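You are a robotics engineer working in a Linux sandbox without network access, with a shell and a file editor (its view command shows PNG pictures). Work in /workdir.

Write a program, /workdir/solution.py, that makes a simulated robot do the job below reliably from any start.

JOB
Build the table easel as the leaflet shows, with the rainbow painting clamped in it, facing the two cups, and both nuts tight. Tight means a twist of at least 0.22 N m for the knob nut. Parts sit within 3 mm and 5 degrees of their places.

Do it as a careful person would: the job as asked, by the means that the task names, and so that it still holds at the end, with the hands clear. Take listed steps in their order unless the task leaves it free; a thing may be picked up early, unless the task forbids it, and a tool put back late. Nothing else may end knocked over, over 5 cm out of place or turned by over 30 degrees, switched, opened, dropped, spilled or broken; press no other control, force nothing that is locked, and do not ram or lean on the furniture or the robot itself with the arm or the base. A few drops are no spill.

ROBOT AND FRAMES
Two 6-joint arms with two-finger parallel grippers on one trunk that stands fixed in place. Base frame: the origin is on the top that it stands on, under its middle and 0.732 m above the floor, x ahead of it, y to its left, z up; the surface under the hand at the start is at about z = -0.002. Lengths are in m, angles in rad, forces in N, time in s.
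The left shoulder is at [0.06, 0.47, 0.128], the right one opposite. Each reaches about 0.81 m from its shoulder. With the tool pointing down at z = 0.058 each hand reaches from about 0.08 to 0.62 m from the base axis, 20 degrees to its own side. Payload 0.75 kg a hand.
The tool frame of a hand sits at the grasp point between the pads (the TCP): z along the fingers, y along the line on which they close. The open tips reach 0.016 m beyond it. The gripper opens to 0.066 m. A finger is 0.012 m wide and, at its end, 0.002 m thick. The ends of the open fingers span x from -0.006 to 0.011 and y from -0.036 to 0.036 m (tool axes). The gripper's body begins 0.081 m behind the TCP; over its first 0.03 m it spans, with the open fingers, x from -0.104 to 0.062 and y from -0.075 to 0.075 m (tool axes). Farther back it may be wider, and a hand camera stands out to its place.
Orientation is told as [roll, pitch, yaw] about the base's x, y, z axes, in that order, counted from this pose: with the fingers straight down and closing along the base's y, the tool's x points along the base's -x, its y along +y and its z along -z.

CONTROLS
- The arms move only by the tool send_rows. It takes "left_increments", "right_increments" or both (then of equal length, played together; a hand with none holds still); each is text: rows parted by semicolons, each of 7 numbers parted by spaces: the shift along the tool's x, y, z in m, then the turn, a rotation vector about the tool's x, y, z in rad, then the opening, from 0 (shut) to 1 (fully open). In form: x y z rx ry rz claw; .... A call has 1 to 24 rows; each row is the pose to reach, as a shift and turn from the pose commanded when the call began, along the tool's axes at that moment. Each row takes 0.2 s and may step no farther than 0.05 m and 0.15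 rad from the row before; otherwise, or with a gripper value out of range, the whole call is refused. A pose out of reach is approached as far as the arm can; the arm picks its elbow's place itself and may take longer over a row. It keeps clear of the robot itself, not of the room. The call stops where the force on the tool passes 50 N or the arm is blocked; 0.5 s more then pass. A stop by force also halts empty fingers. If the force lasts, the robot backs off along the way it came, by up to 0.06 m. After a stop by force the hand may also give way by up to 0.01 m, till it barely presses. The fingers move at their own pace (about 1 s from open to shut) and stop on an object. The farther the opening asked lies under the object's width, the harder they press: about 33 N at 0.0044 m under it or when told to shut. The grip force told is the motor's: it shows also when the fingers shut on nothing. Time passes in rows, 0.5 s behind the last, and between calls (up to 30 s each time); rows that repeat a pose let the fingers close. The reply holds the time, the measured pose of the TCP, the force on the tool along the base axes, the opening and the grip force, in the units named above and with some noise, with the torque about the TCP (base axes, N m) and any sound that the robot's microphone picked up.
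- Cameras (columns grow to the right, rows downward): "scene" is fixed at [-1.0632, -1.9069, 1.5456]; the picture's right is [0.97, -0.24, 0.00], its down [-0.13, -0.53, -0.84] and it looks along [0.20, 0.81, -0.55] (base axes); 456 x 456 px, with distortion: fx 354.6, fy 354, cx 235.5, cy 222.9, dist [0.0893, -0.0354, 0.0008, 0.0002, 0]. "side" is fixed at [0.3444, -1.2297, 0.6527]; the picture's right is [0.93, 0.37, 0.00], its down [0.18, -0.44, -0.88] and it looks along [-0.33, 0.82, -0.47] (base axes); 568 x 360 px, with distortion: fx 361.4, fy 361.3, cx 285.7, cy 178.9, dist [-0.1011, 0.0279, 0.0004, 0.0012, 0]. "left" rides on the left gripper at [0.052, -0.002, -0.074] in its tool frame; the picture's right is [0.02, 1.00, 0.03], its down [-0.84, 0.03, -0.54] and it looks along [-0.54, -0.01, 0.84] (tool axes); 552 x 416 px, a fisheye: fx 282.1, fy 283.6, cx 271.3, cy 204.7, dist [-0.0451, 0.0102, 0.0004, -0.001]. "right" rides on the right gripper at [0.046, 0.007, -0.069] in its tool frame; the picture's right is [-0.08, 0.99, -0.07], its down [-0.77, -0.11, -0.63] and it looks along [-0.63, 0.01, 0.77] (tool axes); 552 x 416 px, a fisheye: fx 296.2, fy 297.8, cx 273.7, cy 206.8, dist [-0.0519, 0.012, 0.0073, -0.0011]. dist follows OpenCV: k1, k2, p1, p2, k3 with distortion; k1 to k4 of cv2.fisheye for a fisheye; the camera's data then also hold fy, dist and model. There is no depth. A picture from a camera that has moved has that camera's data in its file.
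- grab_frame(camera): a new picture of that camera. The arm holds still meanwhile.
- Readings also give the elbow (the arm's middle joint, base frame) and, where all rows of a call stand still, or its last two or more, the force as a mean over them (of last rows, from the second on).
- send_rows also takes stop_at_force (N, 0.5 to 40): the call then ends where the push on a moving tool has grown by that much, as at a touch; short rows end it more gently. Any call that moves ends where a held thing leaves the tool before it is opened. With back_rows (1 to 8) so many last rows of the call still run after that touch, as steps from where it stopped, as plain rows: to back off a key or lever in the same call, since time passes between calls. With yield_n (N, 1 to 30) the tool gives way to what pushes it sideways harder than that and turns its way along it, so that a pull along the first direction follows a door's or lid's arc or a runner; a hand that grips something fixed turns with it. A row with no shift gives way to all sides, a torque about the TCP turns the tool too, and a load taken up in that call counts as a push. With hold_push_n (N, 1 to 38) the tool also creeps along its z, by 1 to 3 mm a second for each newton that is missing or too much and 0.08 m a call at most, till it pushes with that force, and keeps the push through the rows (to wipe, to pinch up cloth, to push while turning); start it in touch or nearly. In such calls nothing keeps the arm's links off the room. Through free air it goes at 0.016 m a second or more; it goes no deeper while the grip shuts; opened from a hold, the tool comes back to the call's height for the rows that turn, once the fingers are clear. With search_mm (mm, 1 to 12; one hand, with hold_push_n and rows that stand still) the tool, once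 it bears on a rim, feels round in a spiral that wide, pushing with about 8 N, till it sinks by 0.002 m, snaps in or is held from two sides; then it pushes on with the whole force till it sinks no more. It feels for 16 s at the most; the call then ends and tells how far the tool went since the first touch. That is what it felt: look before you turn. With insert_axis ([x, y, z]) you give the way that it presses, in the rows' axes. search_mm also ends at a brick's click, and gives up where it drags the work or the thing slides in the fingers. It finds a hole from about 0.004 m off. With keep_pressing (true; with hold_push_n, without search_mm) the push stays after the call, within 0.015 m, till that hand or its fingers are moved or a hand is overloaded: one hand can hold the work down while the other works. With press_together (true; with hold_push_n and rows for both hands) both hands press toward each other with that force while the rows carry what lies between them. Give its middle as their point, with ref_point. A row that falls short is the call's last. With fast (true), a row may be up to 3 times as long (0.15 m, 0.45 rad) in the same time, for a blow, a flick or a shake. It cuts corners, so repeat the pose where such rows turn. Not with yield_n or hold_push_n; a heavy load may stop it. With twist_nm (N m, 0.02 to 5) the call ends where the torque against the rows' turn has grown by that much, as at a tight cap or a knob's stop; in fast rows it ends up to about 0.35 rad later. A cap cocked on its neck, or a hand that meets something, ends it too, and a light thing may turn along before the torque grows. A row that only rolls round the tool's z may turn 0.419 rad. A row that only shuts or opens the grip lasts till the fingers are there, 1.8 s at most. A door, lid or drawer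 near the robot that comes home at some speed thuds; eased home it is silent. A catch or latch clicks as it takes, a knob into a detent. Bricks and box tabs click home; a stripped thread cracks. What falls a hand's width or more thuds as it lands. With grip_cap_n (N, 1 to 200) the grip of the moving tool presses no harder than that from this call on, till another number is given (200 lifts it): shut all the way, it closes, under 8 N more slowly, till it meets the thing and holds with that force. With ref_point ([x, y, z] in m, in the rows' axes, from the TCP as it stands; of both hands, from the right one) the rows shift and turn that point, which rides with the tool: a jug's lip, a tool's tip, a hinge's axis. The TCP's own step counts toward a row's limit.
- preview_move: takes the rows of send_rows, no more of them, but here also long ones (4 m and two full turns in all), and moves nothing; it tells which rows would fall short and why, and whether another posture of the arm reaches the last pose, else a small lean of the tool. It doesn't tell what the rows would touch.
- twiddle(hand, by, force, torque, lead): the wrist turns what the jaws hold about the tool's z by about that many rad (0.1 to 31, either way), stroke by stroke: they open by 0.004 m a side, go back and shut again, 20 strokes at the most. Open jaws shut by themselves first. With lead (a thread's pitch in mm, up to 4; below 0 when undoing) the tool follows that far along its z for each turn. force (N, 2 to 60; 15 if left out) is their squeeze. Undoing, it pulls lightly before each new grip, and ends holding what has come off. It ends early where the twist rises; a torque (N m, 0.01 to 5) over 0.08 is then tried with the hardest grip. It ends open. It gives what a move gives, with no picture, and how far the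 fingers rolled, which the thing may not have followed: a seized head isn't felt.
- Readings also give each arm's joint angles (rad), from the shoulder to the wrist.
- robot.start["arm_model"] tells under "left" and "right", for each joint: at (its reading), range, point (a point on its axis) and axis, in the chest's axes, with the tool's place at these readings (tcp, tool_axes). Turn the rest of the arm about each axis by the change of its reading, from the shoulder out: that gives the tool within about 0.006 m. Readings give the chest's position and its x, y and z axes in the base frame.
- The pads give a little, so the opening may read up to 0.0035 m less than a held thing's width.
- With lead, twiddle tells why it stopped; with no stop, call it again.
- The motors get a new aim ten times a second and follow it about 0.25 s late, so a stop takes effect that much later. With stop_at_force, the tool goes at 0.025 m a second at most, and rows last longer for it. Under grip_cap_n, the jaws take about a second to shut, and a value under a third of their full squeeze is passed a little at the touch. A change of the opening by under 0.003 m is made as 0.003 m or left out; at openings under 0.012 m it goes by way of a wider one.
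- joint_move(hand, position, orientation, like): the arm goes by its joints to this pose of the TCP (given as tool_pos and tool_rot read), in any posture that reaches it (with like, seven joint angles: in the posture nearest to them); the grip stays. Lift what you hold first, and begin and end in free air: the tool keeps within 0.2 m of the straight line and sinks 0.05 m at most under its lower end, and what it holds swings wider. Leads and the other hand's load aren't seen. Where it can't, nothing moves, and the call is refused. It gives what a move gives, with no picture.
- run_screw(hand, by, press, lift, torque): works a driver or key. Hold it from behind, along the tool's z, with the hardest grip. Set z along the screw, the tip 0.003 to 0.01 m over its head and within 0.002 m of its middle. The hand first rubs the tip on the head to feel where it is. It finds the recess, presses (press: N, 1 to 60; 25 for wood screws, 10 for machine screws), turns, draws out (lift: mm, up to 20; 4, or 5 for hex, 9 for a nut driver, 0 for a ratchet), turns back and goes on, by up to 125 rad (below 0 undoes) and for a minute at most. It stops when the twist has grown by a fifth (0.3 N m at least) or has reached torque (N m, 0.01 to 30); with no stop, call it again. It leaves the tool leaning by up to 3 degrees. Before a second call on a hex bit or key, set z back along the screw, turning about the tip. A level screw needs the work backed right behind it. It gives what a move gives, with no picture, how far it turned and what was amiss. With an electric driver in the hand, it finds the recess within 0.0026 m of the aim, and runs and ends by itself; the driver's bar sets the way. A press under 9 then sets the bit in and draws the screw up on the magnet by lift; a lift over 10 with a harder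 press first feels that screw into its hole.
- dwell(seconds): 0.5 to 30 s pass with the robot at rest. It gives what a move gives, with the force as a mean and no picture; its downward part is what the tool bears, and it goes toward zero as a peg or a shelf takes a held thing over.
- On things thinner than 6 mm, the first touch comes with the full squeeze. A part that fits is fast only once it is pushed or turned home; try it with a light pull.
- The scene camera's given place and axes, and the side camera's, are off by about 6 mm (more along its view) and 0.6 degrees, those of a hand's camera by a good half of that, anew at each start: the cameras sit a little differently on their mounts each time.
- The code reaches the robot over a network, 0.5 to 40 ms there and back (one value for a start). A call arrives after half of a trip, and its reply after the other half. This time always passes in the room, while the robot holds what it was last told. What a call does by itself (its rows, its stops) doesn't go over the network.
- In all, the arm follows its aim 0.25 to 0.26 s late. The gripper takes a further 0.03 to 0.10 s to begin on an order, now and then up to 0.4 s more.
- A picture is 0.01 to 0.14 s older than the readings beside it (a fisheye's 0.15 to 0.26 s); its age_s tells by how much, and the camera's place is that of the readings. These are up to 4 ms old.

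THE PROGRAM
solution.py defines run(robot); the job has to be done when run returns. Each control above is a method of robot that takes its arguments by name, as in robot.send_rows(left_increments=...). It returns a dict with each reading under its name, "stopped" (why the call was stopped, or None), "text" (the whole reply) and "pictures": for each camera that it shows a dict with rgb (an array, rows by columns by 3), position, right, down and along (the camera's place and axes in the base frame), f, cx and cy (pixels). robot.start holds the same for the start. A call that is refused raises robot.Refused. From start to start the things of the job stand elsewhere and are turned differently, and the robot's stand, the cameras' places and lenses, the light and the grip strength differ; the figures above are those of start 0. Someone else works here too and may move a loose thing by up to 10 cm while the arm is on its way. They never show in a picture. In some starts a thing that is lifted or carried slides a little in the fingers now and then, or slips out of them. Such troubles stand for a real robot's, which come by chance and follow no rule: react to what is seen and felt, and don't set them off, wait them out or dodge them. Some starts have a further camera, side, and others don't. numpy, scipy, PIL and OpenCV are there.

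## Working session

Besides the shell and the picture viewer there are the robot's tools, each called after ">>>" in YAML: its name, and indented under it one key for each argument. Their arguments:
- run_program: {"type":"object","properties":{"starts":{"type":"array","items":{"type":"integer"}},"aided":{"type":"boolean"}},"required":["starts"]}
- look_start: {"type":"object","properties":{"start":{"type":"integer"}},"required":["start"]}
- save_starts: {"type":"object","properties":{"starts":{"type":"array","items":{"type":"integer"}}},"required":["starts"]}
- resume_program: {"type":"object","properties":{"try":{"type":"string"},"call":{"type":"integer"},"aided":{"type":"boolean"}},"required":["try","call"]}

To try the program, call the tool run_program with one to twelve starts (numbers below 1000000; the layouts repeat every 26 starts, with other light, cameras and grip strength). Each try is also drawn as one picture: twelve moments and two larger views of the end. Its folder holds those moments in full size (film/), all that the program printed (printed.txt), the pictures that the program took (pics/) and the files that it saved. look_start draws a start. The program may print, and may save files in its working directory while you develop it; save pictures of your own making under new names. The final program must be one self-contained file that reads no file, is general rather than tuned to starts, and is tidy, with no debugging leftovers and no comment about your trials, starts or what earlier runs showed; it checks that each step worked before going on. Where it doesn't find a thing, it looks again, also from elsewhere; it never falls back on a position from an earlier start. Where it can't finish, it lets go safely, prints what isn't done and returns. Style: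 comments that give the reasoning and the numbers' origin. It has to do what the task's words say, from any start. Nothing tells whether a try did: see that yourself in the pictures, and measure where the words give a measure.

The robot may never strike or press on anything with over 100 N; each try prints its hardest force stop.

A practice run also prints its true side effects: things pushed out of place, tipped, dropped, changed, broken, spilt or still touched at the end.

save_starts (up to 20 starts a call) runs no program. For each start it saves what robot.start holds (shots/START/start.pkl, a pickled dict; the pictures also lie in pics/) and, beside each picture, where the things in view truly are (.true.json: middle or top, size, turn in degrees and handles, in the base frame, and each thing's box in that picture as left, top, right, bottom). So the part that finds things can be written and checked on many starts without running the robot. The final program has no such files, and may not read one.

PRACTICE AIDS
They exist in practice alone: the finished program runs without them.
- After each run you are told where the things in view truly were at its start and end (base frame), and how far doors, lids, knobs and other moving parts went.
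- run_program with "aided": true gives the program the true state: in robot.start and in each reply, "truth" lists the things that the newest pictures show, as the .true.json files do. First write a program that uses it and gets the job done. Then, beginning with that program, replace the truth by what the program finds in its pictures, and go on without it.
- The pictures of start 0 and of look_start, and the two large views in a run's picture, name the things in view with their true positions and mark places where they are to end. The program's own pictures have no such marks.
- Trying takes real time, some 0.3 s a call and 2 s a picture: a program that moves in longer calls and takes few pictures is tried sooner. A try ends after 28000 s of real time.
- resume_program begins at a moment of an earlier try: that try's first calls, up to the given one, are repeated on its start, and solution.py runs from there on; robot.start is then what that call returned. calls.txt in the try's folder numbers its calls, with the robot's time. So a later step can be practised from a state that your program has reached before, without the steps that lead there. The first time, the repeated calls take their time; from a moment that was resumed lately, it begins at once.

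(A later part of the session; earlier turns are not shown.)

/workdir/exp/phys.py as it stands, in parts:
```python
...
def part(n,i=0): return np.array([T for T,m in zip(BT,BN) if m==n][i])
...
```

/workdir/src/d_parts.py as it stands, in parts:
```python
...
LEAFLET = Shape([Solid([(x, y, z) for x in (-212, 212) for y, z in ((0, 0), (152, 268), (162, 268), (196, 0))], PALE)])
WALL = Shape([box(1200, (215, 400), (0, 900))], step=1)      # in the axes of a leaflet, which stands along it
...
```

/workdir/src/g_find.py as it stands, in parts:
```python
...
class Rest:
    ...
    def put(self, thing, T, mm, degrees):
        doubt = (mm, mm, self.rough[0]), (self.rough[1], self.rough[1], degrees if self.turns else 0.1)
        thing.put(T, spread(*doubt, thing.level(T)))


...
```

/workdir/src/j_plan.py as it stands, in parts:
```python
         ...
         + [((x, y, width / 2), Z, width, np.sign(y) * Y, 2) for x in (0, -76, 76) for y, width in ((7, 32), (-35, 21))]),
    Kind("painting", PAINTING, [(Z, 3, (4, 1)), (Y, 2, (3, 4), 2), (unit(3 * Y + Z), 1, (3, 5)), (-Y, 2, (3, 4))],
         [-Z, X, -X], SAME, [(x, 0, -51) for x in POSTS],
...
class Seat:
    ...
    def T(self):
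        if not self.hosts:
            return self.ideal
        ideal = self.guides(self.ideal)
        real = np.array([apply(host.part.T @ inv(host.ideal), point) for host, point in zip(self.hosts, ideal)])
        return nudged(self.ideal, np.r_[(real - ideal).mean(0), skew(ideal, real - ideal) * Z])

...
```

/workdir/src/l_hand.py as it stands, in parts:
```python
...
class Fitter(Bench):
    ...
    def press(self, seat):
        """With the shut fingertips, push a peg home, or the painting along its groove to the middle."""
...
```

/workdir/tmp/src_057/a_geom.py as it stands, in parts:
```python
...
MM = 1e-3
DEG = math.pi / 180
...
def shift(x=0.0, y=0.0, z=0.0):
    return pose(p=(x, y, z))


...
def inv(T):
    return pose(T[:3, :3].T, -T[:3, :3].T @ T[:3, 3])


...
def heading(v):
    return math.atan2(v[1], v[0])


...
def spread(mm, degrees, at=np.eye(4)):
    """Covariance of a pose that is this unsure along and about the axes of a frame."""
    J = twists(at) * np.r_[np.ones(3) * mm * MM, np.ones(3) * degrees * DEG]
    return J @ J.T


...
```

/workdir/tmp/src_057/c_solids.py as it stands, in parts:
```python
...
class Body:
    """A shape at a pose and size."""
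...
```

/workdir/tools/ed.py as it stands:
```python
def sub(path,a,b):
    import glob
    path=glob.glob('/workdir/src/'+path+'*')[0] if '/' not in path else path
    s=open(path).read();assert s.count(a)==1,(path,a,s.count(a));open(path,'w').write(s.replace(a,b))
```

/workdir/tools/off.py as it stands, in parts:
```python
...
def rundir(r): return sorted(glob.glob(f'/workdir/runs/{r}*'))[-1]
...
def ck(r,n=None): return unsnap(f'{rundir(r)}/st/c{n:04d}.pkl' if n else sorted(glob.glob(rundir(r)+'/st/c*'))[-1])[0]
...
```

```bash
cd /workdir && cat src/k_look*; cat > tmp/t4.py <<'E'
from off import *
import off
for r in ['059_start136']:
    c=int([l for l in open(rundir(r)+'/log.txt') if 'MARK fit the clamp' in l][0][2:6])
    job=ck(r,c);job.setbacks=0
    for b in job.belief.fixed: print([k for k,v in globals().items() if v is b.shape], b.T[:3,3], heading(b.T[:3,0])/DEG)
E
tools/py tmp/t4.py
```

```text
# ----------------------------------------------------------------------------
# Moving about and looking
# ----------------------------------------------------------------------------

PAIRS = ("upright", "nut", "cup", "peg")
AT_REST = ((0.1, 0.05), (3, 3))       # mm and degrees by which a part may have moved: hardly, or by a nudge
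PARKED = -20       # degrees: turned outward, an arm is out of the other's way
# Inward turn, reach, height, tilt and roll of the first pictures: a near ring and a far one. The hands
# stay as high as they start, and roll so that the fingers don't hide the same things each time.
SURVEY = ([(inward, 0.2, 0.28, -20, roll) for inward, roll in ((-35, 0), (10, 20), (50, -20), (92, 0))]
          + [(inward, 0.33, 0.29, -3, roll) for inward, roll in ((80, 20), (55, -20), (28, 20), (0, -20), (-28, 0))])


class Bench:
    """The robot at its table, and all that it knows of what lies there."""

    def __init__(self, robot):
        self.belief, self.ground, self.random = Belief(), Ground(), np.random.default_rng(0)
        self.arms = [Arm(robot, self.belief, side) for side in ("left", "right")]
        self.arms[1].other, self.arms[0].other = self.arms
        self.parts = [Part(self.belief, kind) for kind in KINDS.values() for _ in range(1 + (kind.name in PAIRS))]
        self.base = self.parts[0]
        self.belief.fixed = [Body(shape, shift(*arm.kin.shoulder[:2])) for arm in self.arms for shape in (ARM_PLATE, ARM_COLUMN)]
        self.belief.fixed += [Body(MAST, np.eye(4))]

    def try_to_go(self, arm, posture):
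        arm.regain_aim()
        for margin in (20 * MM, 12 * MM, 5 * MM, 4 * MM, 3 * MM):
            path = Space(arm, self.ground).path(arm.posture, posture, margin, self.random)
            if path:
                arm.trim = np.zeros(6)
                arm.follow(path, 0.7 if arm.load else 1)
                return True
        return False

    def go(self, arm, posture):
        if not self.try_to_go(arm, posture):
            raise Trouble(f"the {arm.side} arm finds no clear way")

    def park(self, arm):
        if travel(arm.posture, arm.above(PARKED)) > 0.1:
            self.go(arm, arm.above(PARKED))

    def view(self, points, distance, arms=None, **wishes):
        """A picture of these points, taken by the nearer free hand that can get at them; None if neither can."""
        free = arms or [arm for arm in self.arms if not arm.load]
        for farther, arm in itertools.product((1, 1.3, 1.7, 2.3), sorted(free, key=lambda a: norm(points.mean(0) - a.kin.shoulder))):
            space = Space(arm, self.ground, other_arm=bool(arm.other.load))
            for posture in space.viewpoints(points, farther * distance, self.random, **wishes)[:1]:
                if not arm.other.load:
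                    self.park(arm.other)
                if self.try_to_go(arm, posture):
                    if arm.opening < OPEN:
                        arm.grip(OPEN)
                    return arm.picture()
        LOG("no view")
        return None

    def track(self, picture, part, slack=AT_REST):
        """Fit a part where it is thought to be; failing that, allow for ever more movement (mm, degrees).

        Tells how well it fits, or None if the picture shows too little of it.
        """
        before, best = self.belief.save(), (0, None)
        for i, (mm, degrees) in enumerate(slack):
            part.may_have_moved(mm, degrees)
            fit = Fit(picture, part)
            if i == 0 and (expected := fit.count) < 12:
                return None
            # The least movement that explains the picture is the likeliest. Gloss and shade can spoil the colours.
            quality = fit.quality and fit.quality * (0.4 + 0.6 * fit.colour_match()) - 0.04 * i - 0.1 * max(0, norm(fit.x) - 4)
            quality *= min(1, fit.count / (0.85 * expected))      # a fit that slinks out of sight proves little
            LOG("  fit", part.name, mm, fit.count, round(quality, 2), round(norm(fit.x), 1), level=2)
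            if quality > best[0]:
                fit.accept()
                if all(arm.touches_load() for arm in self.arms if arm.load is part):
                    best = quality, self.belief.save()
            self.belief.restore(before)
            if quality > 0.8:
                break
        if best[0] > 0.5:
            self.belief.restore(best[1])
        return best[0]

    def review(self, picture, but=()):
        """Fit the parts nearby: they tell where the camera is. A loose one that is missing is sought round its place."""
        for part in self.parts:
            if part.known and not part.tumbled and part not in (*but, picture.arm.other.load) and prominence(picture, part.body) > 0.5:
                quality = self.track(picture, part, AT_REST[:1 if part.seat else 2])
                if quality is not None and quality < 0.35 and part.parent is None and prominence(picture, part.body) > 2:
                    middle = part.body.middle[:2]
                    part.missed = not self.detect(part, [picture], middle - 0.13, middle + 0.13, 0.66)
                    LOG("missing", part.name, round(quality, 2), part.missed, (part.body.middle[:2] - middle) * 1e3)

    def unsettle(self):
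        """After the easel has been touched, its parts may be anywhere within their play."""
        self.base.may_have_moved(1, 0.7)
        for part in self.parts:
            if part.seat and part.parent is part.seat:
                part.seat.expect(max(part.seat.offset()[0], 0) if part.seat.thread or not part.seat.checked else 0)

    def detect(self, part, pictures, low=BENCH[0], high=BENCH[1], least=0.56, charted=None):
        def candidates(rests, count):
            chart = Chart(pictures[:count], np.maximum(low, BENCH[0]), np.minimum(high, BENCH[1]))
            return [c for rest in rests for c in chart.candidates(rest, self.belief.size, 3 + 6 // len(rests))]

        if part.tumbled:
            found = candidates(part.kind.rests + part.kind.odd, charted) + candidates(part.kind.propped, 1)
        else:
            found = candidates(part.rests, charted)
        return choose(part, sorted(found, key=lambda c: -c[0]), pictures, least=least)

    def survey(self):
        """Find everything, and learn the arms' errors from seeing the same parts in many postures."""
        for arm in self.arms:
            self.park(arm)
        pictures = []
        for arm in self.arms:
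            for place in SURVEY:
                self.go(arm, arm.above(*place))
                pictures.append(arm.picture())
            learn_camera(arm, pictures[-len(SURVEY):])
        # Till the errors are known the pictures disagree by centimetres, so the base is sought in each alone.
        rest, unlearnt = self.base.kind.rests[0], self.belief.cov.copy()
        candidates = [c for picture in pictures for c in Chart([picture], *BENCH, 6 * MM).candidates(rest, 1, 2)]
        if not choose(self.base, sorted(candidates, key=lambda c: -c[0])[:8], pictures, mm=30):
            raise Trouble("the base is nowhere to be seen")
        # That first step was too large for a linear filter: keep where it led, but learn the certainty anew.
        self.belief.cov = unlearnt
        rest.put(self.base, self.base.T, 30, 8)
        examine(self.base, pictures, 10)
        leaflets = sorted(find_leaflets(pictures), key=lambda leaflet: abs(leaflet.T[1, 3]))
        self.belief.fixed += leaflets + [Body(WALL, leaflet.T) for leaflet in leaflets[:1]]
        for part in self.parts[1:]:
            self.detect(part, pictures)
        self.ground.update(pictures, self.belief.bodies())
        for arm in self.arms:
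            eyes = []
            for _ in range(4):
                picture = self.view(self.base.body.world(BASE.sparse), 0.22, [arm], unlike=eyes)
                if picture:
                    self.review(picture)
                    eyes.append(picture.eye)

    def close_up(self, part, elevation=(45, 85), **wishes):
        picture = self.view(part.body.world(part.shape.sparse), 0.1 + part.shape.radius, elevation=elevation, **wishes)
        if picture:
            self.review(picture, but=[part])
        return picture

    def inspect(self, part):
        """Look at a loose part from close by. If it has fallen, has been moved or was never found, search for it."""
        part.missed, middle = False, part.body.middle
        picture = part.known and not part.tumbled and self.close_up(part)
        if picture:
            # From afar a part's two ends can be mixed up, so other poses get their chance too.
            quality = self.track(picture, part) or 0
            if self.detect(part, [picture], middle[:2] - 0.06, middle[:2] + 0.06, max(0.6, quality + 0.02)) or quality > 0.6:
                return
            LOG("lost", part.name, quality)
        self.search(part)

    def search(self, part):
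        """Look round where the part was last, then all over the table."""
        places = [np.array([x, y, 0]) for y in np.linspace(-0.56, 0.56, 6) for x in (0.13, 0.35, 0.57)]
        last = part.body.middle * [1, 1, 0]
        places = [last] * 3 * part.known + sorted(places, key=lambda place: norm(place - last))
        part.tumbled, pictures = True, []
        for place in places:
            patch = place + 0.1 * np.array([[x, y, 0.2] for x in (-1, 0, 1) for y in (-1, 0, 1)])
            picture = self.view(patch, 0.24, elevation=(50, 88), unlike=[p.eye for p in pictures[:2]])
            if picture:
                pictures = [picture] + pictures[:2]
                self.review(picture)
                if self.detect(part, pictures, place[:2] - 0.25, place[:2] + 0.25) and self.identify(part):
                    return self.ground.update(pictures, self.belief.bodies())
        raise Trouble(f"a {part.name} is nowhere to be seen")

    def identify(self, part):
        """From above, a part looks much the same on several of its sides. Views from lower down tell them apart."""
        pictures, middle = [], part.body.middle[:2]
        for elevation in ((50, 85), (20, 45), (20, 45)):
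            pictures += filter(None, [self.close_up(part, elevation, unlike=[picture.eye for picture in pictures])])
        part.tumbled = not self.detect(part, pictures, middle - 0.05, middle + 0.05, 0.58, charted=1)
        if part.name == "cup" and not part.tumbled and len(pictures) > 1 and abs(part.T[2, 2]) > 0.9:
            # Its outline is the same either way up. But seen from low down its mouth is dark, and its bottom shines.
            top, picture = part.body.middle + CUP.middle * self.belief.size, pictures[-1].locate()
            LOG("mouth", picture.tones[0][picture.cell(picture.project(top))])
            if (picture.tones[0][picture.cell(picture.project(top))] < -0.4) != (part.T[2, 2] > 0):
                part.turn_over()
        LOG("identified", part.name, not part.tumbled, part.body.middle * 1e3, part.T[2, :3], TR(part.name))
        return not part.tumbled
['ARM_PLATE'] [0.06 0.47 0.  ] 0.0
['ARM_COLUMN'] [0.06 0.47 0.  ] 0.0
['ARM_PLATE'] [ 0.06 -0.47  0.  ] 0.0
['ARM_COLUMN'] [ 0.06 -0.47  0.  ] 0.0
['MAST'] [0. 0. 0.] 0.0
['WALL'] [0. 0. 0.] 0.0
['LEAFLET'] [0.51 0.03 0.  ] -94.74735357904817
['LEAFLET'] [ 0.51 -0.91  0.  ] -88.63806464821704
```

```bash
cd /workdir && cat > tmp/t3.py <<'E'
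from off import *
import off
off.VERB=1
for r in ['059_start138','059_start136','058_start131','058_start140']:
  for first in (1,0):
    c=int([l for l in open(rundir(r)+'/log.txt') if 'MARK fit the clamp' in l][0][2:6]) if first else None
    job=ck(r,c);job.setbacks=0;job.reach=job.let_go=lambda *a,**k:0
    lf=sorted([b for b in job.belief.fixed if b.shape is LEAFLET],key=lambda b:abs(b.T[1,3]))[0]
    job.belief.fixed=[b for b in job.belief.fixed if b.shape is not WALL]+[Body(WALL,lf.T)]
    for a in job.arms: a.straight=lambda *a:0
    seat=job.steps['painting'][0]
    for s in (1,-1):
        seat.part.put(seat.T@shift(s*.002),spread(1,1),seat)
        try: job.press(seat)
        except Trouble as t: print(r,t)
E
tools/py tmp/t3.py; cat src/a_geom.py src/h_arm.py; cat tools/build.py
```

```text
press painting right [-0.94  0.32 -0.13] 2.0
press painting left [ 0.64  0.77 -0.  ] 2.0
press painting right [-0.64  0.77  0.  ] 2.0
press painting left [ 0.64  0.77 -0.  ] 2.0
press painting right [-0.64  0.77  0.  ] 2.0
press painting left [ 0.64  0.77 -0.  ] 2.0
press painting right [-0.64  0.77  0.  ] 2.0
press painting left [ 0.64  0.77 -0.  ] 2.0
press painting left [-0.82  0.57  0.  ] 2.0
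press painting right [ 0.94  0.34 -0.  ] 2.0
press painting left [-0.82  0.57  0.  ] 2.0
press painting right [ 0.82  0.57 -0.  ] 2.0
press painting left [-0.94  0.34  0.  ] 2.0
press painting right [ 0.82  0.57 -0.  ] 2.0
press painting left [-0.94  0.34  0.  ] 2.0
press painting right [ 0.64  0.77 -0.  ] 2.0
import copy
import itertools
import math
from collections import namedtuple
from functools import cached_property, lru_cache, partial

import cv2
import numpy as np
from scipy import ndimage
from scipy.spatial import ConvexHull
from scipy.spatial.distance import cdist
from scipy.spatial.transform import Rotation

# ----------------------------------------------------------------------------
# Poses (4 x 4 matrices)
# ----------------------------------------------------------------------------

X, Y, Z = np.eye(3)
MM = 1e-3
DEG = math.pi / 180


def unit(v):
    v = np.asarray(v, float)
    return v / np.maximum(np.linalg.norm(v, axis=-1, keepdims=True), 1e-12)


def norm(v):
    return float(np.linalg.norm(v))


def rot(vector):
    return cv2.Rodrigues(np.asarray(vector, float))[0]


def rots(vectors):
    return Rotation.from_rotvec(vectors).as_matrix()


def rotvec(R):
    return Rotation.from_matrix(R[:3, :3]).as_rotvec()


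def pose(R=None, p=None):
    T = np.eye(4)
    if R is not None:
        T[:3, :3] = R
    if p is not None:
        T[:3, 3] = p
    return T


def shift(x=0.0, y=0.0, z=0.0):
    return pose(p=(x, y, z))


def turn(vector):
    return pose(rot(vector))


def inv(T):
    return pose(T[:3, :3].T, -T[:3, :3].T @ T[:3, 3])


def apply(T, points):
    return np.asarray(points, float) @ T[:3, :3].T + T[:3, 3]


def moved(T, by):
    """T shifted along the base axes."""
    return pose(T[:3, :3], T[:3, 3] + by)


def gap(A, B):
    """Shift and turn (base axes) that lead from A to B."""
    return np.r_[B[:3, 3] - A[:3, 3], rotvec(B[:3, :3] @ A[:3, :3].T)]


def nudged(T, step):
    """T after a shift and a turn about its own origin, both in base axes."""
    return pose(rot(step[3:]) @ T[:3, :3], T[:3, 3] + step[:3])


def between(A, B, t):
    return nudged(A, gap(A, B) * t)


def wrap(angle):
    return (angle + math.pi) % (2 * math.pi) - math.pi


def heading(v):
    return math.atan2(v[1], v[0])


def frame(z, x):
    """Rotation with this z axis, and its x axis as near to x as can be."""
    z = unit(z)
    y = unit(np.cross(z, x))
    return np.column_stack([np.cross(y, z), y, z])


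def twists(T):
    """6 x 6: small shifts and turns along T's own axes, as twists about the origin."""
    R = T[:3, :3]
    return np.block([[R, np.cross(T[:3, 3], R.T).T], [0 * R, R]])


def spread(mm, degrees, at=np.eye(4)):
    """Covariance of a pose that is this unsure along and about the axes of a frame."""
    J = twists(at) * np.r_[np.ones(3) * mm * MM, np.ones(3) * degrees * DEG]
    return J @ J.T


def seek(cost, guesses, scatter, random):
    """Random search for the least cost: keep the best guesses, scatter ever more closely about them."""
    for share in np.geomspace(1, 0.07, 12):
        best = guesses[np.argsort(cost(guesses))[:60]]
        guesses = np.vstack([best, np.repeat(best, 25, 0) + share * random.normal(0, scatter, (25 * len(best), len(scatter)))])
    return guesses[cost(guesses).argmin()]


TOOL_DOWN = np.diag([-1.0, 1.0, -1.0])   # the pose that roll, pitch and yaw count from


def from_rpy(rpy):
    return Rotation.from_euler("xyz", rpy).as_matrix() @ TOOL_DOWN


def to_rpy(T):
    R = T[:3, :3] @ TOOL_DOWN
    yaw = math.atan2(R[1, 0], R[0, 0])
    R = rot(-yaw * Z) @ R
    return [math.atan2(-R[1, 2], R[1, 1]), math.atan2(-R[2, 0], R[0, 0]), yaw]


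# ----------------------------------------------------------------------------
# Driving an arm
# ----------------------------------------------------------------------------

class Trouble(Exception):
    """A step didn't go as meant."""


OPEN = 66 * MM
# How far each joint comes to rest short of its command, in rad: by friction, and by weight
# (a steady part, and a part per m of lever). Fitted to readings against commands.
FRICTION = np.array([5.5, 9, 8.3, 3, 2.5, 7]) / 1000
DROOP = np.array([[0, -10.5, 16, 0, -2, 0], [0, 63, -13, 117, 102, 0]]) / 1000
STIFFNESS = np.array([55, 260, 230, 80, 40, 10])      # N m a rad, by the same fit


class Arm(ArmModel):
    """All poses and postures given to an Arm are true ones; it works out what to tell the motors."""

    def __init__(self, robot, belief, side):
        super().__init__(belief, robot.start, side)
        self.robot, self.other, self.load, self.opening = robot, None, None, OPEN
        self.lead = np.zeros(6)      # how far each joint's command is ahead of it, to overcome its friction
        self.release = None       # while the fingers are at a part: the opening that frees them
        self.lose_aim()

    def order(self, q):
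        return q - self.error(q) - DROOP[0] - DROOP[1] * self.levers(q) + self.lead + self.trim

    @property
    def sent(self):
        """Where the tool would be if nothing held it back."""
        return self.root @ self.kin.forward(self.wish)

    def lose_aim(self):
        """Rows count from the last commanded pose, which isn't told: after a stop it is about the measured one."""
        self.wish, self.trim = self.posture, np.zeros(6)
        self.aim, self.aim_known = self.kin.forward(self.q), False

    def regain_aim(self):
        if not self.aim_known:
            self.lose_aim()
            self.aim = self.kin.forward(self.order(self.wish))
            self.call("joint_move", hand=self.side, position=self.aim[:3, 3].tolist(), orientation=to_rpy(self.aim),
                      like=self.kin.to_reading(self.order(self.wish)))
            self.aim_known = True

    def call(self, control, **arguments):
        try:
            reply = getattr(self.robot, control)(**arguments)
        except self.robot.Refused as refusal:
            raise Trouble(f"{control} was refused: {refusal}") from None
        stopped = reply["stopped"] or "out of reach" * ("out of reach" in reply["text"])
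        for arm in (self, self.other):
            arm.q = arm.kin.from_reading(reply[arm.side + "_joint angles"])
            arm.width = reply[arm.side + "_width"]
            if stopped and (arm is self or arm.side + "_increments" in arguments):
                arm.lose_aim()
        if self.load and self.width < 2 * MM:
            part, self.load = self.load, None
            part.fall()
            raise Trouble(f"the {part.name} slipped out of the {self.side} hand")
        if stopped and not ("twist_nm" in arguments and ("torque grew" in stopped or "left the tool" in stopped)):
            raise Trouble(f"the {self.side} arm was stopped: {stopped}")
        return reply

    def head_for(self, q, force=0 * Z):
        """The pose to command next, for the arm to get to q and for its tips to bear with that force on what they touch."""
        self.lead, self.wish = np.clip(self.lead + 3 * (q - self.wish), -FRICTION, FRICTION), q
        torques = np.r_[force, np.cross(apply(self.kin.forward(q), TIP), force)] @ self.kin.joint_twists(q)
        return self.kin.forward(self.order(q) + torques / STIFFNESS)

    def pressing(self, path, forces):
        """Rows along a path of tool poses, with a force for each. They have to be sent next."""
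        aims = [self.head_for(q, force) for q, force in zip(self.postures(np.array(path))[0], forces)]
        rows, self.aim = self.rows(aims, self.opening), aims[-1]
        return rows

    def play(self, postures, **options):
        """One row for each posture, or more where a step would be too long for a row."""
        aims = [self.aim]
        for q in postures:
            last, aim = aims[-1], self.head_for(q)
            n = 1 + int(max(norm(gap(last, aim)[:3]) / 0.049, norm(gap(last, aim)[3:]) / 0.148))
            aims += [between(last, aim, (i + 1) / n) for i in range(n)]
        for some in np.array_split(aims[1:], math.ceil(len(aims[1:]) / 21)):
            rows, self.aim = self.rows(some, self.opening), some[-1]
            self.call("send_rows", **rows, **options)

    def rows(self, aims, opening):
        rows, turned = [], np.zeros(3)
        for T in inv(self.aim) @ aims:
            # Past a half turn, the rotation vector has to go on growing instead of flipping.
            turned = min(rotvec(T), rotvec(T) - 2 * math.pi * unit(rotvec(T)), key=lambda vector: norm(vector - turned))
            rows.append(" ".join(f"{value:.6f}" for value in (*T[:3, 3], *turned, opening / OPEN)))
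        return {self.side + "_increments": "; ".join(rows)}

    def allowed(self, q, opening):
        """Will the robot let the hand come here, with 4 mm to spare toward its own foot?"""
        T = self.kin.forward(q - self.error(q))
        if not -0.06 < self.kin.elbow_room(T) < 0:
            return self.kin.elbow_room(T) >= 0
        way = list(self.kin.forward(np.linspace(self.q, q, 9)[1:-1]))
        way += [T, moved(T, 4 * MM * unit(self.kin.shoulder * [1, 1, 0] - T[:3, 3]))]
        return f" {len(way)} (row" not in self.robot.preview_move(**self.rows(way, opening))["text"]      # it lists the short rows

    def follow(self, postures, pace=1.0):
        """Through these postures, easing in and out; a pace of 1 is 0.2 m or 0.65 rad a second."""
        ends = [self.wish, *postures]
        path = np.vstack([np.linspace(a, b, 2 + int(norm(b - a) / 0.01)) for a, b in zip(ends, ends[1:])])
        T = self.kin.forward(path)
        turns = Rotation.from_matrix(T[1:, :3, :3] @ T[:-1, :3, :3].transpose(0, 2, 1)).magnitude()
        rows = np.r_[0, np.cumsum(np.maximum(np.linalg.norm(np.diff(T[:, :3, 3], axis=0), axis=1) / 0.04, turns / 0.13))]
        count = np.arange(int(rows[-1] / pace) + 3)
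        share = np.cumsum(np.minimum(np.minimum(count, count[::-1]) + 1, 3))
        picked = np.array([np.interp(share / share[-1] * rows[-1], rows, joint) for joint in path.T]).T
        # The last row is repeated so that the arm is at rest for a picture, which is 0.26 s old.
        self.play([*picked, picked[-1]])

    def line(self, start, end):
        steps = np.linspace(0, 1, 2 + int(norm(gap(start, end)[:3]) / 0.01 + norm(gap(start, end)[3:]) / 0.1))
        return self.postures(np.array([between(start, end, t) for t in steps]))

    def straight(self, T, pace=0.3):
        postures, margin = self.line(self.sent, T)
        if margin.min() < -0.03 or abs(np.diff(postures, axis=0)).max() > 1:
            raise Trouble(f"the {self.side} arm can't reach that far")
        self.follow(postures, pace)

    def grip(self, opening, **options):
        self.opening = min(opening, OPEN)
        self.play([self.wish] * 2, **options)

    def shut(self, force=200):
        self.grip(0, grip_cap_n=force)

    def roll(self, angle, **options):
        """Turn the last joint alone; such rows may be 0.419 rad long."""
        aims = [self.aim @ turn(a * Z) for a in np.linspace(0, angle, 2 + int(abs(angle) / 0.4))[1:]]
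        rows, self.aim, self.wish = self.rows(aims, self.opening), aims[-1], self.wish + angle * np.eye(6)[5]
        return self.call("send_rows", **rows, **options)

    def touches_load(self):
        pads = [[point + side * self.width / 2 * Y for point in (PAD, TIP)] for side in (-1, 1)]
        return self.load.body.distance(apply(self.T, np.array(pads))).min(1).max() < 6 * MM

    def miss(self, T, points, way):
        """How far points of the tool are from where T would put them: across a direction, and along it."""
        off = apply(T, points) - apply(self.T, points)
        return np.linalg.norm(off - np.outer(off @ way, way), axis=1).max(), abs(off @ way).max()

    def settle(self, T, way, points, within):
        """Come to rest at T, arriving along a direction, with these points of the tool that near their line.

        Small corrections vanish in the joints' friction. So the same short approach is repeated, in which
        every joint moves, and its end is corrected by what the last one missed.
        """
        for attempt in range(10):
            q, margin = self.postures(T)
            if margin < -0.03 or norm(gap(self.T, T)[:3]) > 70 * MM or norm(gap(self.T, T)[3:]) > 25 * DEG:
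                raise Trouble(f"the {self.side} hand's goal has moved too far")
            for distance in np.array([15, 20, 26, 34]) * MM:
                back = self.postures(moved(T, -distance * way))[0] - q
                back = np.copysign(np.maximum(abs(back), 0.012 + 2 * FRICTION), back)
                if min((apply(T, points) - apply(self.root @ self.kin.forward(q + back), points)) @ way) > 10 * MM:
                    break
            self.play([(self.wish + q + back) / 2] + [q + back * share for share in (1, 1, 0.55, 0.25, 0.08, 0, 0)])
            across, along = self.miss(T, points, way)
            if across < within * (1 + 0.1 * attempt) and along < 2 * MM:
                break
            self.trim = self.trim + (q - self.posture) * max(0.5, 0.9 ** (1 + 2 * attempt))
            if gap(T, self.root @ self.kin.forward(q + self.trim))[:3] @ way > 10 * MM:
                self.trim = np.zeros(6)
                self.play([q + back] * 2)
                raise Trouble(f"something is in the {self.side} hand's way")
        LOG("settle", attempt + 1, round(across * 1e3, 1), round(along * 1e3, 1))

    def glide(self, start, way, distance, step, push=5 * MM):
        """Go on along the line from start, correcting sideways after each step. Tells how far along it got.

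        The arm is a spring of about 1.5 N a mm. It is blocked where its command leads by push and the last
        5 mm of that have hardly moved it: friction alone makes it trail, but not stand.
        """
        sent, trace = gap(start, self.sent)[:3] @ way, []
        while True:
            gone = gap(start, self.T)[:3] @ way
            trace.append((sent, gone))
            stands = sent - trace[0][0] > 3.5 * MM and gone - np.interp(sent - 5 * MM, *zip(*trace)) < 1.5 * MM
            if gone > distance - 0.6 * MM or sent - gone > (push if stands else push + 5 * MM):
                return gone
            self.trim = self.trim + 0.5 * (self.postures(moved(start, way * gone))[0] - self.posture)
            more = np.clip(distance - gone, 1.5 * MM, step if sent - gone < 3 * MM else 2 * MM)
            rows = sent + more * np.linspace(0, 1, 2 + int(more / (3 * MM)))[1:]
            self.play(self.postures(np.array([moved(start, way * row) for row in rows]))[0])
            sent += more
            LOG("  glide", round(sent * 1e3, 1), (gap(start, self.T) * 1e3).round(1), DEV['reply'][self.side + '_contact_force'], level=2)

    def picture(self):
        data = self.robot.grab_frame(camera=self.side)["pictures"][self.side]
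        centres, radii = self.other.balls(self.other.posture, self.other.width)
        return Picture(data, self, (centres[0], radii)).locate()

    def above(self, inward, reach=0.25, height=0.29, tilt=0, roll=0):
        """A posture with the hand high and pointing down, turned so many degrees toward the other arm."""
        R = rot(-np.sign(self.kin.shoulder[1]) * inward * DEG * Z)
        T = pose(R @ rot(-tilt * DEG * Y) @ TOOL_DOWN @ rot(roll * DEG * Z), self.kin.shoulder * [1, 1, 0] + R @ [reach, 0, height])
        return self.kin.solve(T)[0]
#!/usr/bin/env python3
"""build.py final | dev [extra.py ...]"""
import sys,glob,re,py_compile
s=''.join(open(f).read() for f in sorted(glob.glob('/workdir/src/*.py')))
if sys.argv[1]=='final':
    s=''.join(l for l in s.splitlines(True) if not re.match(r'\s*(LOG|MARK)\(',l))
    assert 'LOG(' not in s
else:
    s+=''.join('\n\n'+open(f).read() for f in sys.argv[2:])
open('/workdir/solution.py','w').write(s);py_compile.compile('/workdir/solution.py',doraise=True);print(len(s.splitlines()),'lines')
```

```bash
cd /workdir && cat > tmp/e.py <<'E'
from ed import sub
sub('m_','''                aside = abs((inv(seat.T) @ part.T)[0, 3]) * (short < 3 * MM)
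                if {"peg": short, "painting": 0.8 * aside}.get(part.name, 0) > (1 + 0.4 * look) * MM:
''','''                # A push puts these two right. It is asked for less readily each time, since little is left to gain.
                aside = abs((inv(seat.T) @ part.T)[0, 3]) * (short < 3 * MM) / (1.25 + 0.2 * self.setbacks)
                if {"peg": short, "painting": aside}.get(part.name, 0) > (1 + 0.4 * look) * MM:
''')
sub('a_','import copy\n','''"""Build the table easel with two arms and their hand cameras.

The arms are soft and read their poses some millimetres and degrees wrong, while the parts fit to under one
millimetre. So models of the parts are fitted to the edges in the pictures, and one Kalman filter learns from
these fits where the parts are, how large the kit is, and how each arm and camera errs.

The program finds the parts, slides the base to where both hands reach it, and goes through the leaflet's steps.
For each part it plans a grasp that suits both where the part lies and where it goes, fits it while the other
hand watches, and measures afterwards how it sits. A step that fails is taken up again from what is then seen.
"""

import copy
''')
E
tools/py tmp/e.py; python3 tools/build.py dev tools/hooks.py exp/j1.py; cat tools/hooks.py; cat exp/j1.py; cat tools/fin; df -h /workdir | tail -1; free -m
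```

```text
2828 lines
# ---- development hooks (not part of the final program)
import resource,pickle,os,sys,time,traceback,io
np.set_printoptions(precision=2,suppress=True,linewidth=200)
DEV=dict(calls=0,pic=0,t0=time.time(),log=None,truth={},pending=None,clock=0)
def LOG(*a,level=1):
    if DEV['log'] is None: DEV['log']=open('log.txt','w')
    print('%d|%4d'%(level,DEV['calls']),*a,file=DEV['log'],flush=True)
    if level==0: print(*a)
class Proxy:
    def __init__(s,r): s.r=r;s.start=r.start;s.Refused=r.Refused
    def __getattr__(s,n):
        def f(**k):
            DEV['calls']+=1;o=getattr(s.r,n)(**k);DEV['reply']=o if 'left_width' in o else DEV.get('reply');DEV['clock']=o.get('clock',DEV['clock'])
            if n=='grab_frame': DEV['truth']=o.get('truth') or []
            elif n!='preview_move':
                x=[l for l in o['text'].split('\n') if 'joints allow' not in l and not l.startswith(('left_','right_','chest','clock','truth','stops so far')) and l.strip()]
                if x: LOG('SAID',n,x,o['stopped'])
            return o
        return f
def _globals():
    G={id(v):k for k,v in globals().items() if isinstance(v,Shape)};G.update({id(v):'KINDS[%r]'%k for k,v in KINDS.items()});return G
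def snapshot(obj,path):
    G=_globals()
    class P(pickle.Pickler):
        def persistent_id(s,o):
            if isinstance(o,Proxy): return 'DEV["robot"]'
            if isinstance(o,type) and globals().get(o.__name__) is o: return o.__name__
            return G.get(id(o))
    P(open(path,'wb')).dump(obj)
def unsnap(path):
    class U(pickle.Unpickler):
        def persistent_load(s,k): return eval(k)
    return U(open(path,'rb')).load()
def flush_pic():
    """Save the last picture with the state after it was used."""
    if DEV['pending']:
        n,p,tr=DEV['pending'];DEV['pending']=None;job=DEV['job'];rgb,g=p.rgb,job.ground
        p=copy.copy(p);p.rgb,job.ground=rgb.astype(np.uint8),None
        for k in('sight','tones','ink','edges'): vars(p).pop(k,None)
        snapshot((p,job,tr),'st/p%03d.pkl'%n);job.ground=g
_pic,_call=Arm.picture,Arm.call
def picture(s):
    flush_pic();p=_pic(s);DEV['pic']+=1;LOG('PIC',DEV['pic'],s.side);DEV['pending']=(DEV['pic'],p,DEV['truth']);return p
def call(s,*a,**k): flush_pic();return _call(s,*a,**k)
Arm.picture,Arm.call=picture,call
def mark(name):
    job=DEV['job'];flush_pic();job.ground.chart.pictures=[]
    snapshot((job,DEV['calls'],DEV['pic']),'st/c%04d.pkl'%DEV['calls']);LOG('MARK',name,'real',round(time.time()-DEV['t0']),'cpu',round(time.process_time()),'clock',DEV['clock'],'rss',resource.getrusage(0).ru_maxrss//1024)
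def begin(robot):
    os.makedirs('st',exist_ok=True);DEV['robot']=Proxy(robot);DEV['reply']=robot.start
    if RESUME and robot.start.get('clock',1)>0: DEV['job'],DEV['calls'],DEV['pic']=min(map(unsnap,RESUME),key=lambda s:sum(norm(a.q-a.kin.from_reading(robot.start[a.side+'_joint angles'])) for a in s[0].arms))
    else: DEV['job']=Job(DEV['robot'])
    return DEV['job']
RESUME=None
MARK=mark
NAMES={'base':'easel base','peg':'ledge peg','painting':'rainbow painting','nut':'knob nut','cup':'steel cup'}
def TRUE(seat):
    """True offset (easel axes, mm) of the seat's part from its place, and its tilt, where the truth shows it."""
    for t in DEV['truth']:
        if t['name']=='easel base': DEV['base']=t
    b=DEV.get('base');c=[t for t in DEV['truth'] if t['name']==NAMES.get(seat.kind.name,seat.kind.name)]
    if not b or not c: return ''
    s=b['size'][0]/.2;R=rot(b['yaw']*DEG*Z);o=[((np.array(t['centre'])-b['centre'])@R+BASE.middle*s-apply(seat.local,seat.kind.shape.middle)*s)*1e3 for t in c]
    k=np.argmin([norm(v) for v in o]);return 'TRUE %s tilt %s'%(o[k].round(1),c[k].get('tilt'))

# Tries run side by side in little memory: one at a time does the survey's large computation.
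import fcntl,ctypes
_choose,_view=choose,Bench.view
def choose(thing,c,pictures,**k):
    if len(pictures)>10 and not DEV.get('lock'): DEV['lock']=open('/workdir/tmp/lock%d'%(os.getpid()%2),'w');fcntl.flock(DEV['lock'],fcntl.LOCK_EX)
    return _choose(thing,c,pictures,**k)
def view(s,*a,**k):
    if DEV.get('lock'):
        flush_pic()
        for p in s.ground.chart.pictures: vars(p).clear()
        Picture.likeness.cache_clear();Picture.edge_distance.cache_clear();DEV.pop('lock').close()
    ctypes.CDLL('libc.so.6').malloc_trim(0);return _view(s,*a,**k)
Bench.view=view

def TR(name): return [(t['centre'],t['yaw'],t.get('tilt')) for t in DEV['reply'].get('truth') or [] if name in t['name']]
def run(robot):
    job=begin(robot)
    try:
        job.work();mark('end');print([n for n,_ in job.plan][:1],DEV['calls'])
    except Exception: LOG(traceback.format_exc()[-500:],level=0)
    flush_pic()
#!/bin/bash
# fin RUN : true offsets at the last check
for d in /workdir/runs/$1*; do echo -n "$(basename $d): "; awk '/MARK check the finished/{on=1} on&&/look_at/' $d/log.txt | python3 -c "
import sys,re,numpy as np
o=[]
for l in sys.stdin:
    m=re.search(r'look_at (\D+) [\d.]+ \[(.*?)\] TRUE \[(.*?)\] tilt (\w+)',l)
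    if m:
        v=np.array(m[3].split(),float);t=int(m[4]);t=min(t%90,90-t%90)
        if np.linalg.norm(v)>1.5 or t>2: o.append('%s %s t%d (est %s)'%(m[1],v,t,' '.join(m[2].split())))
print('; '.join(o))"; done
/dev/vda        252G   22G   60G  27% /
               total        used        free      shared  buff/cache   available
Mem:            3984         452        3393          13         423        3531
Swap:              0           0           0
```

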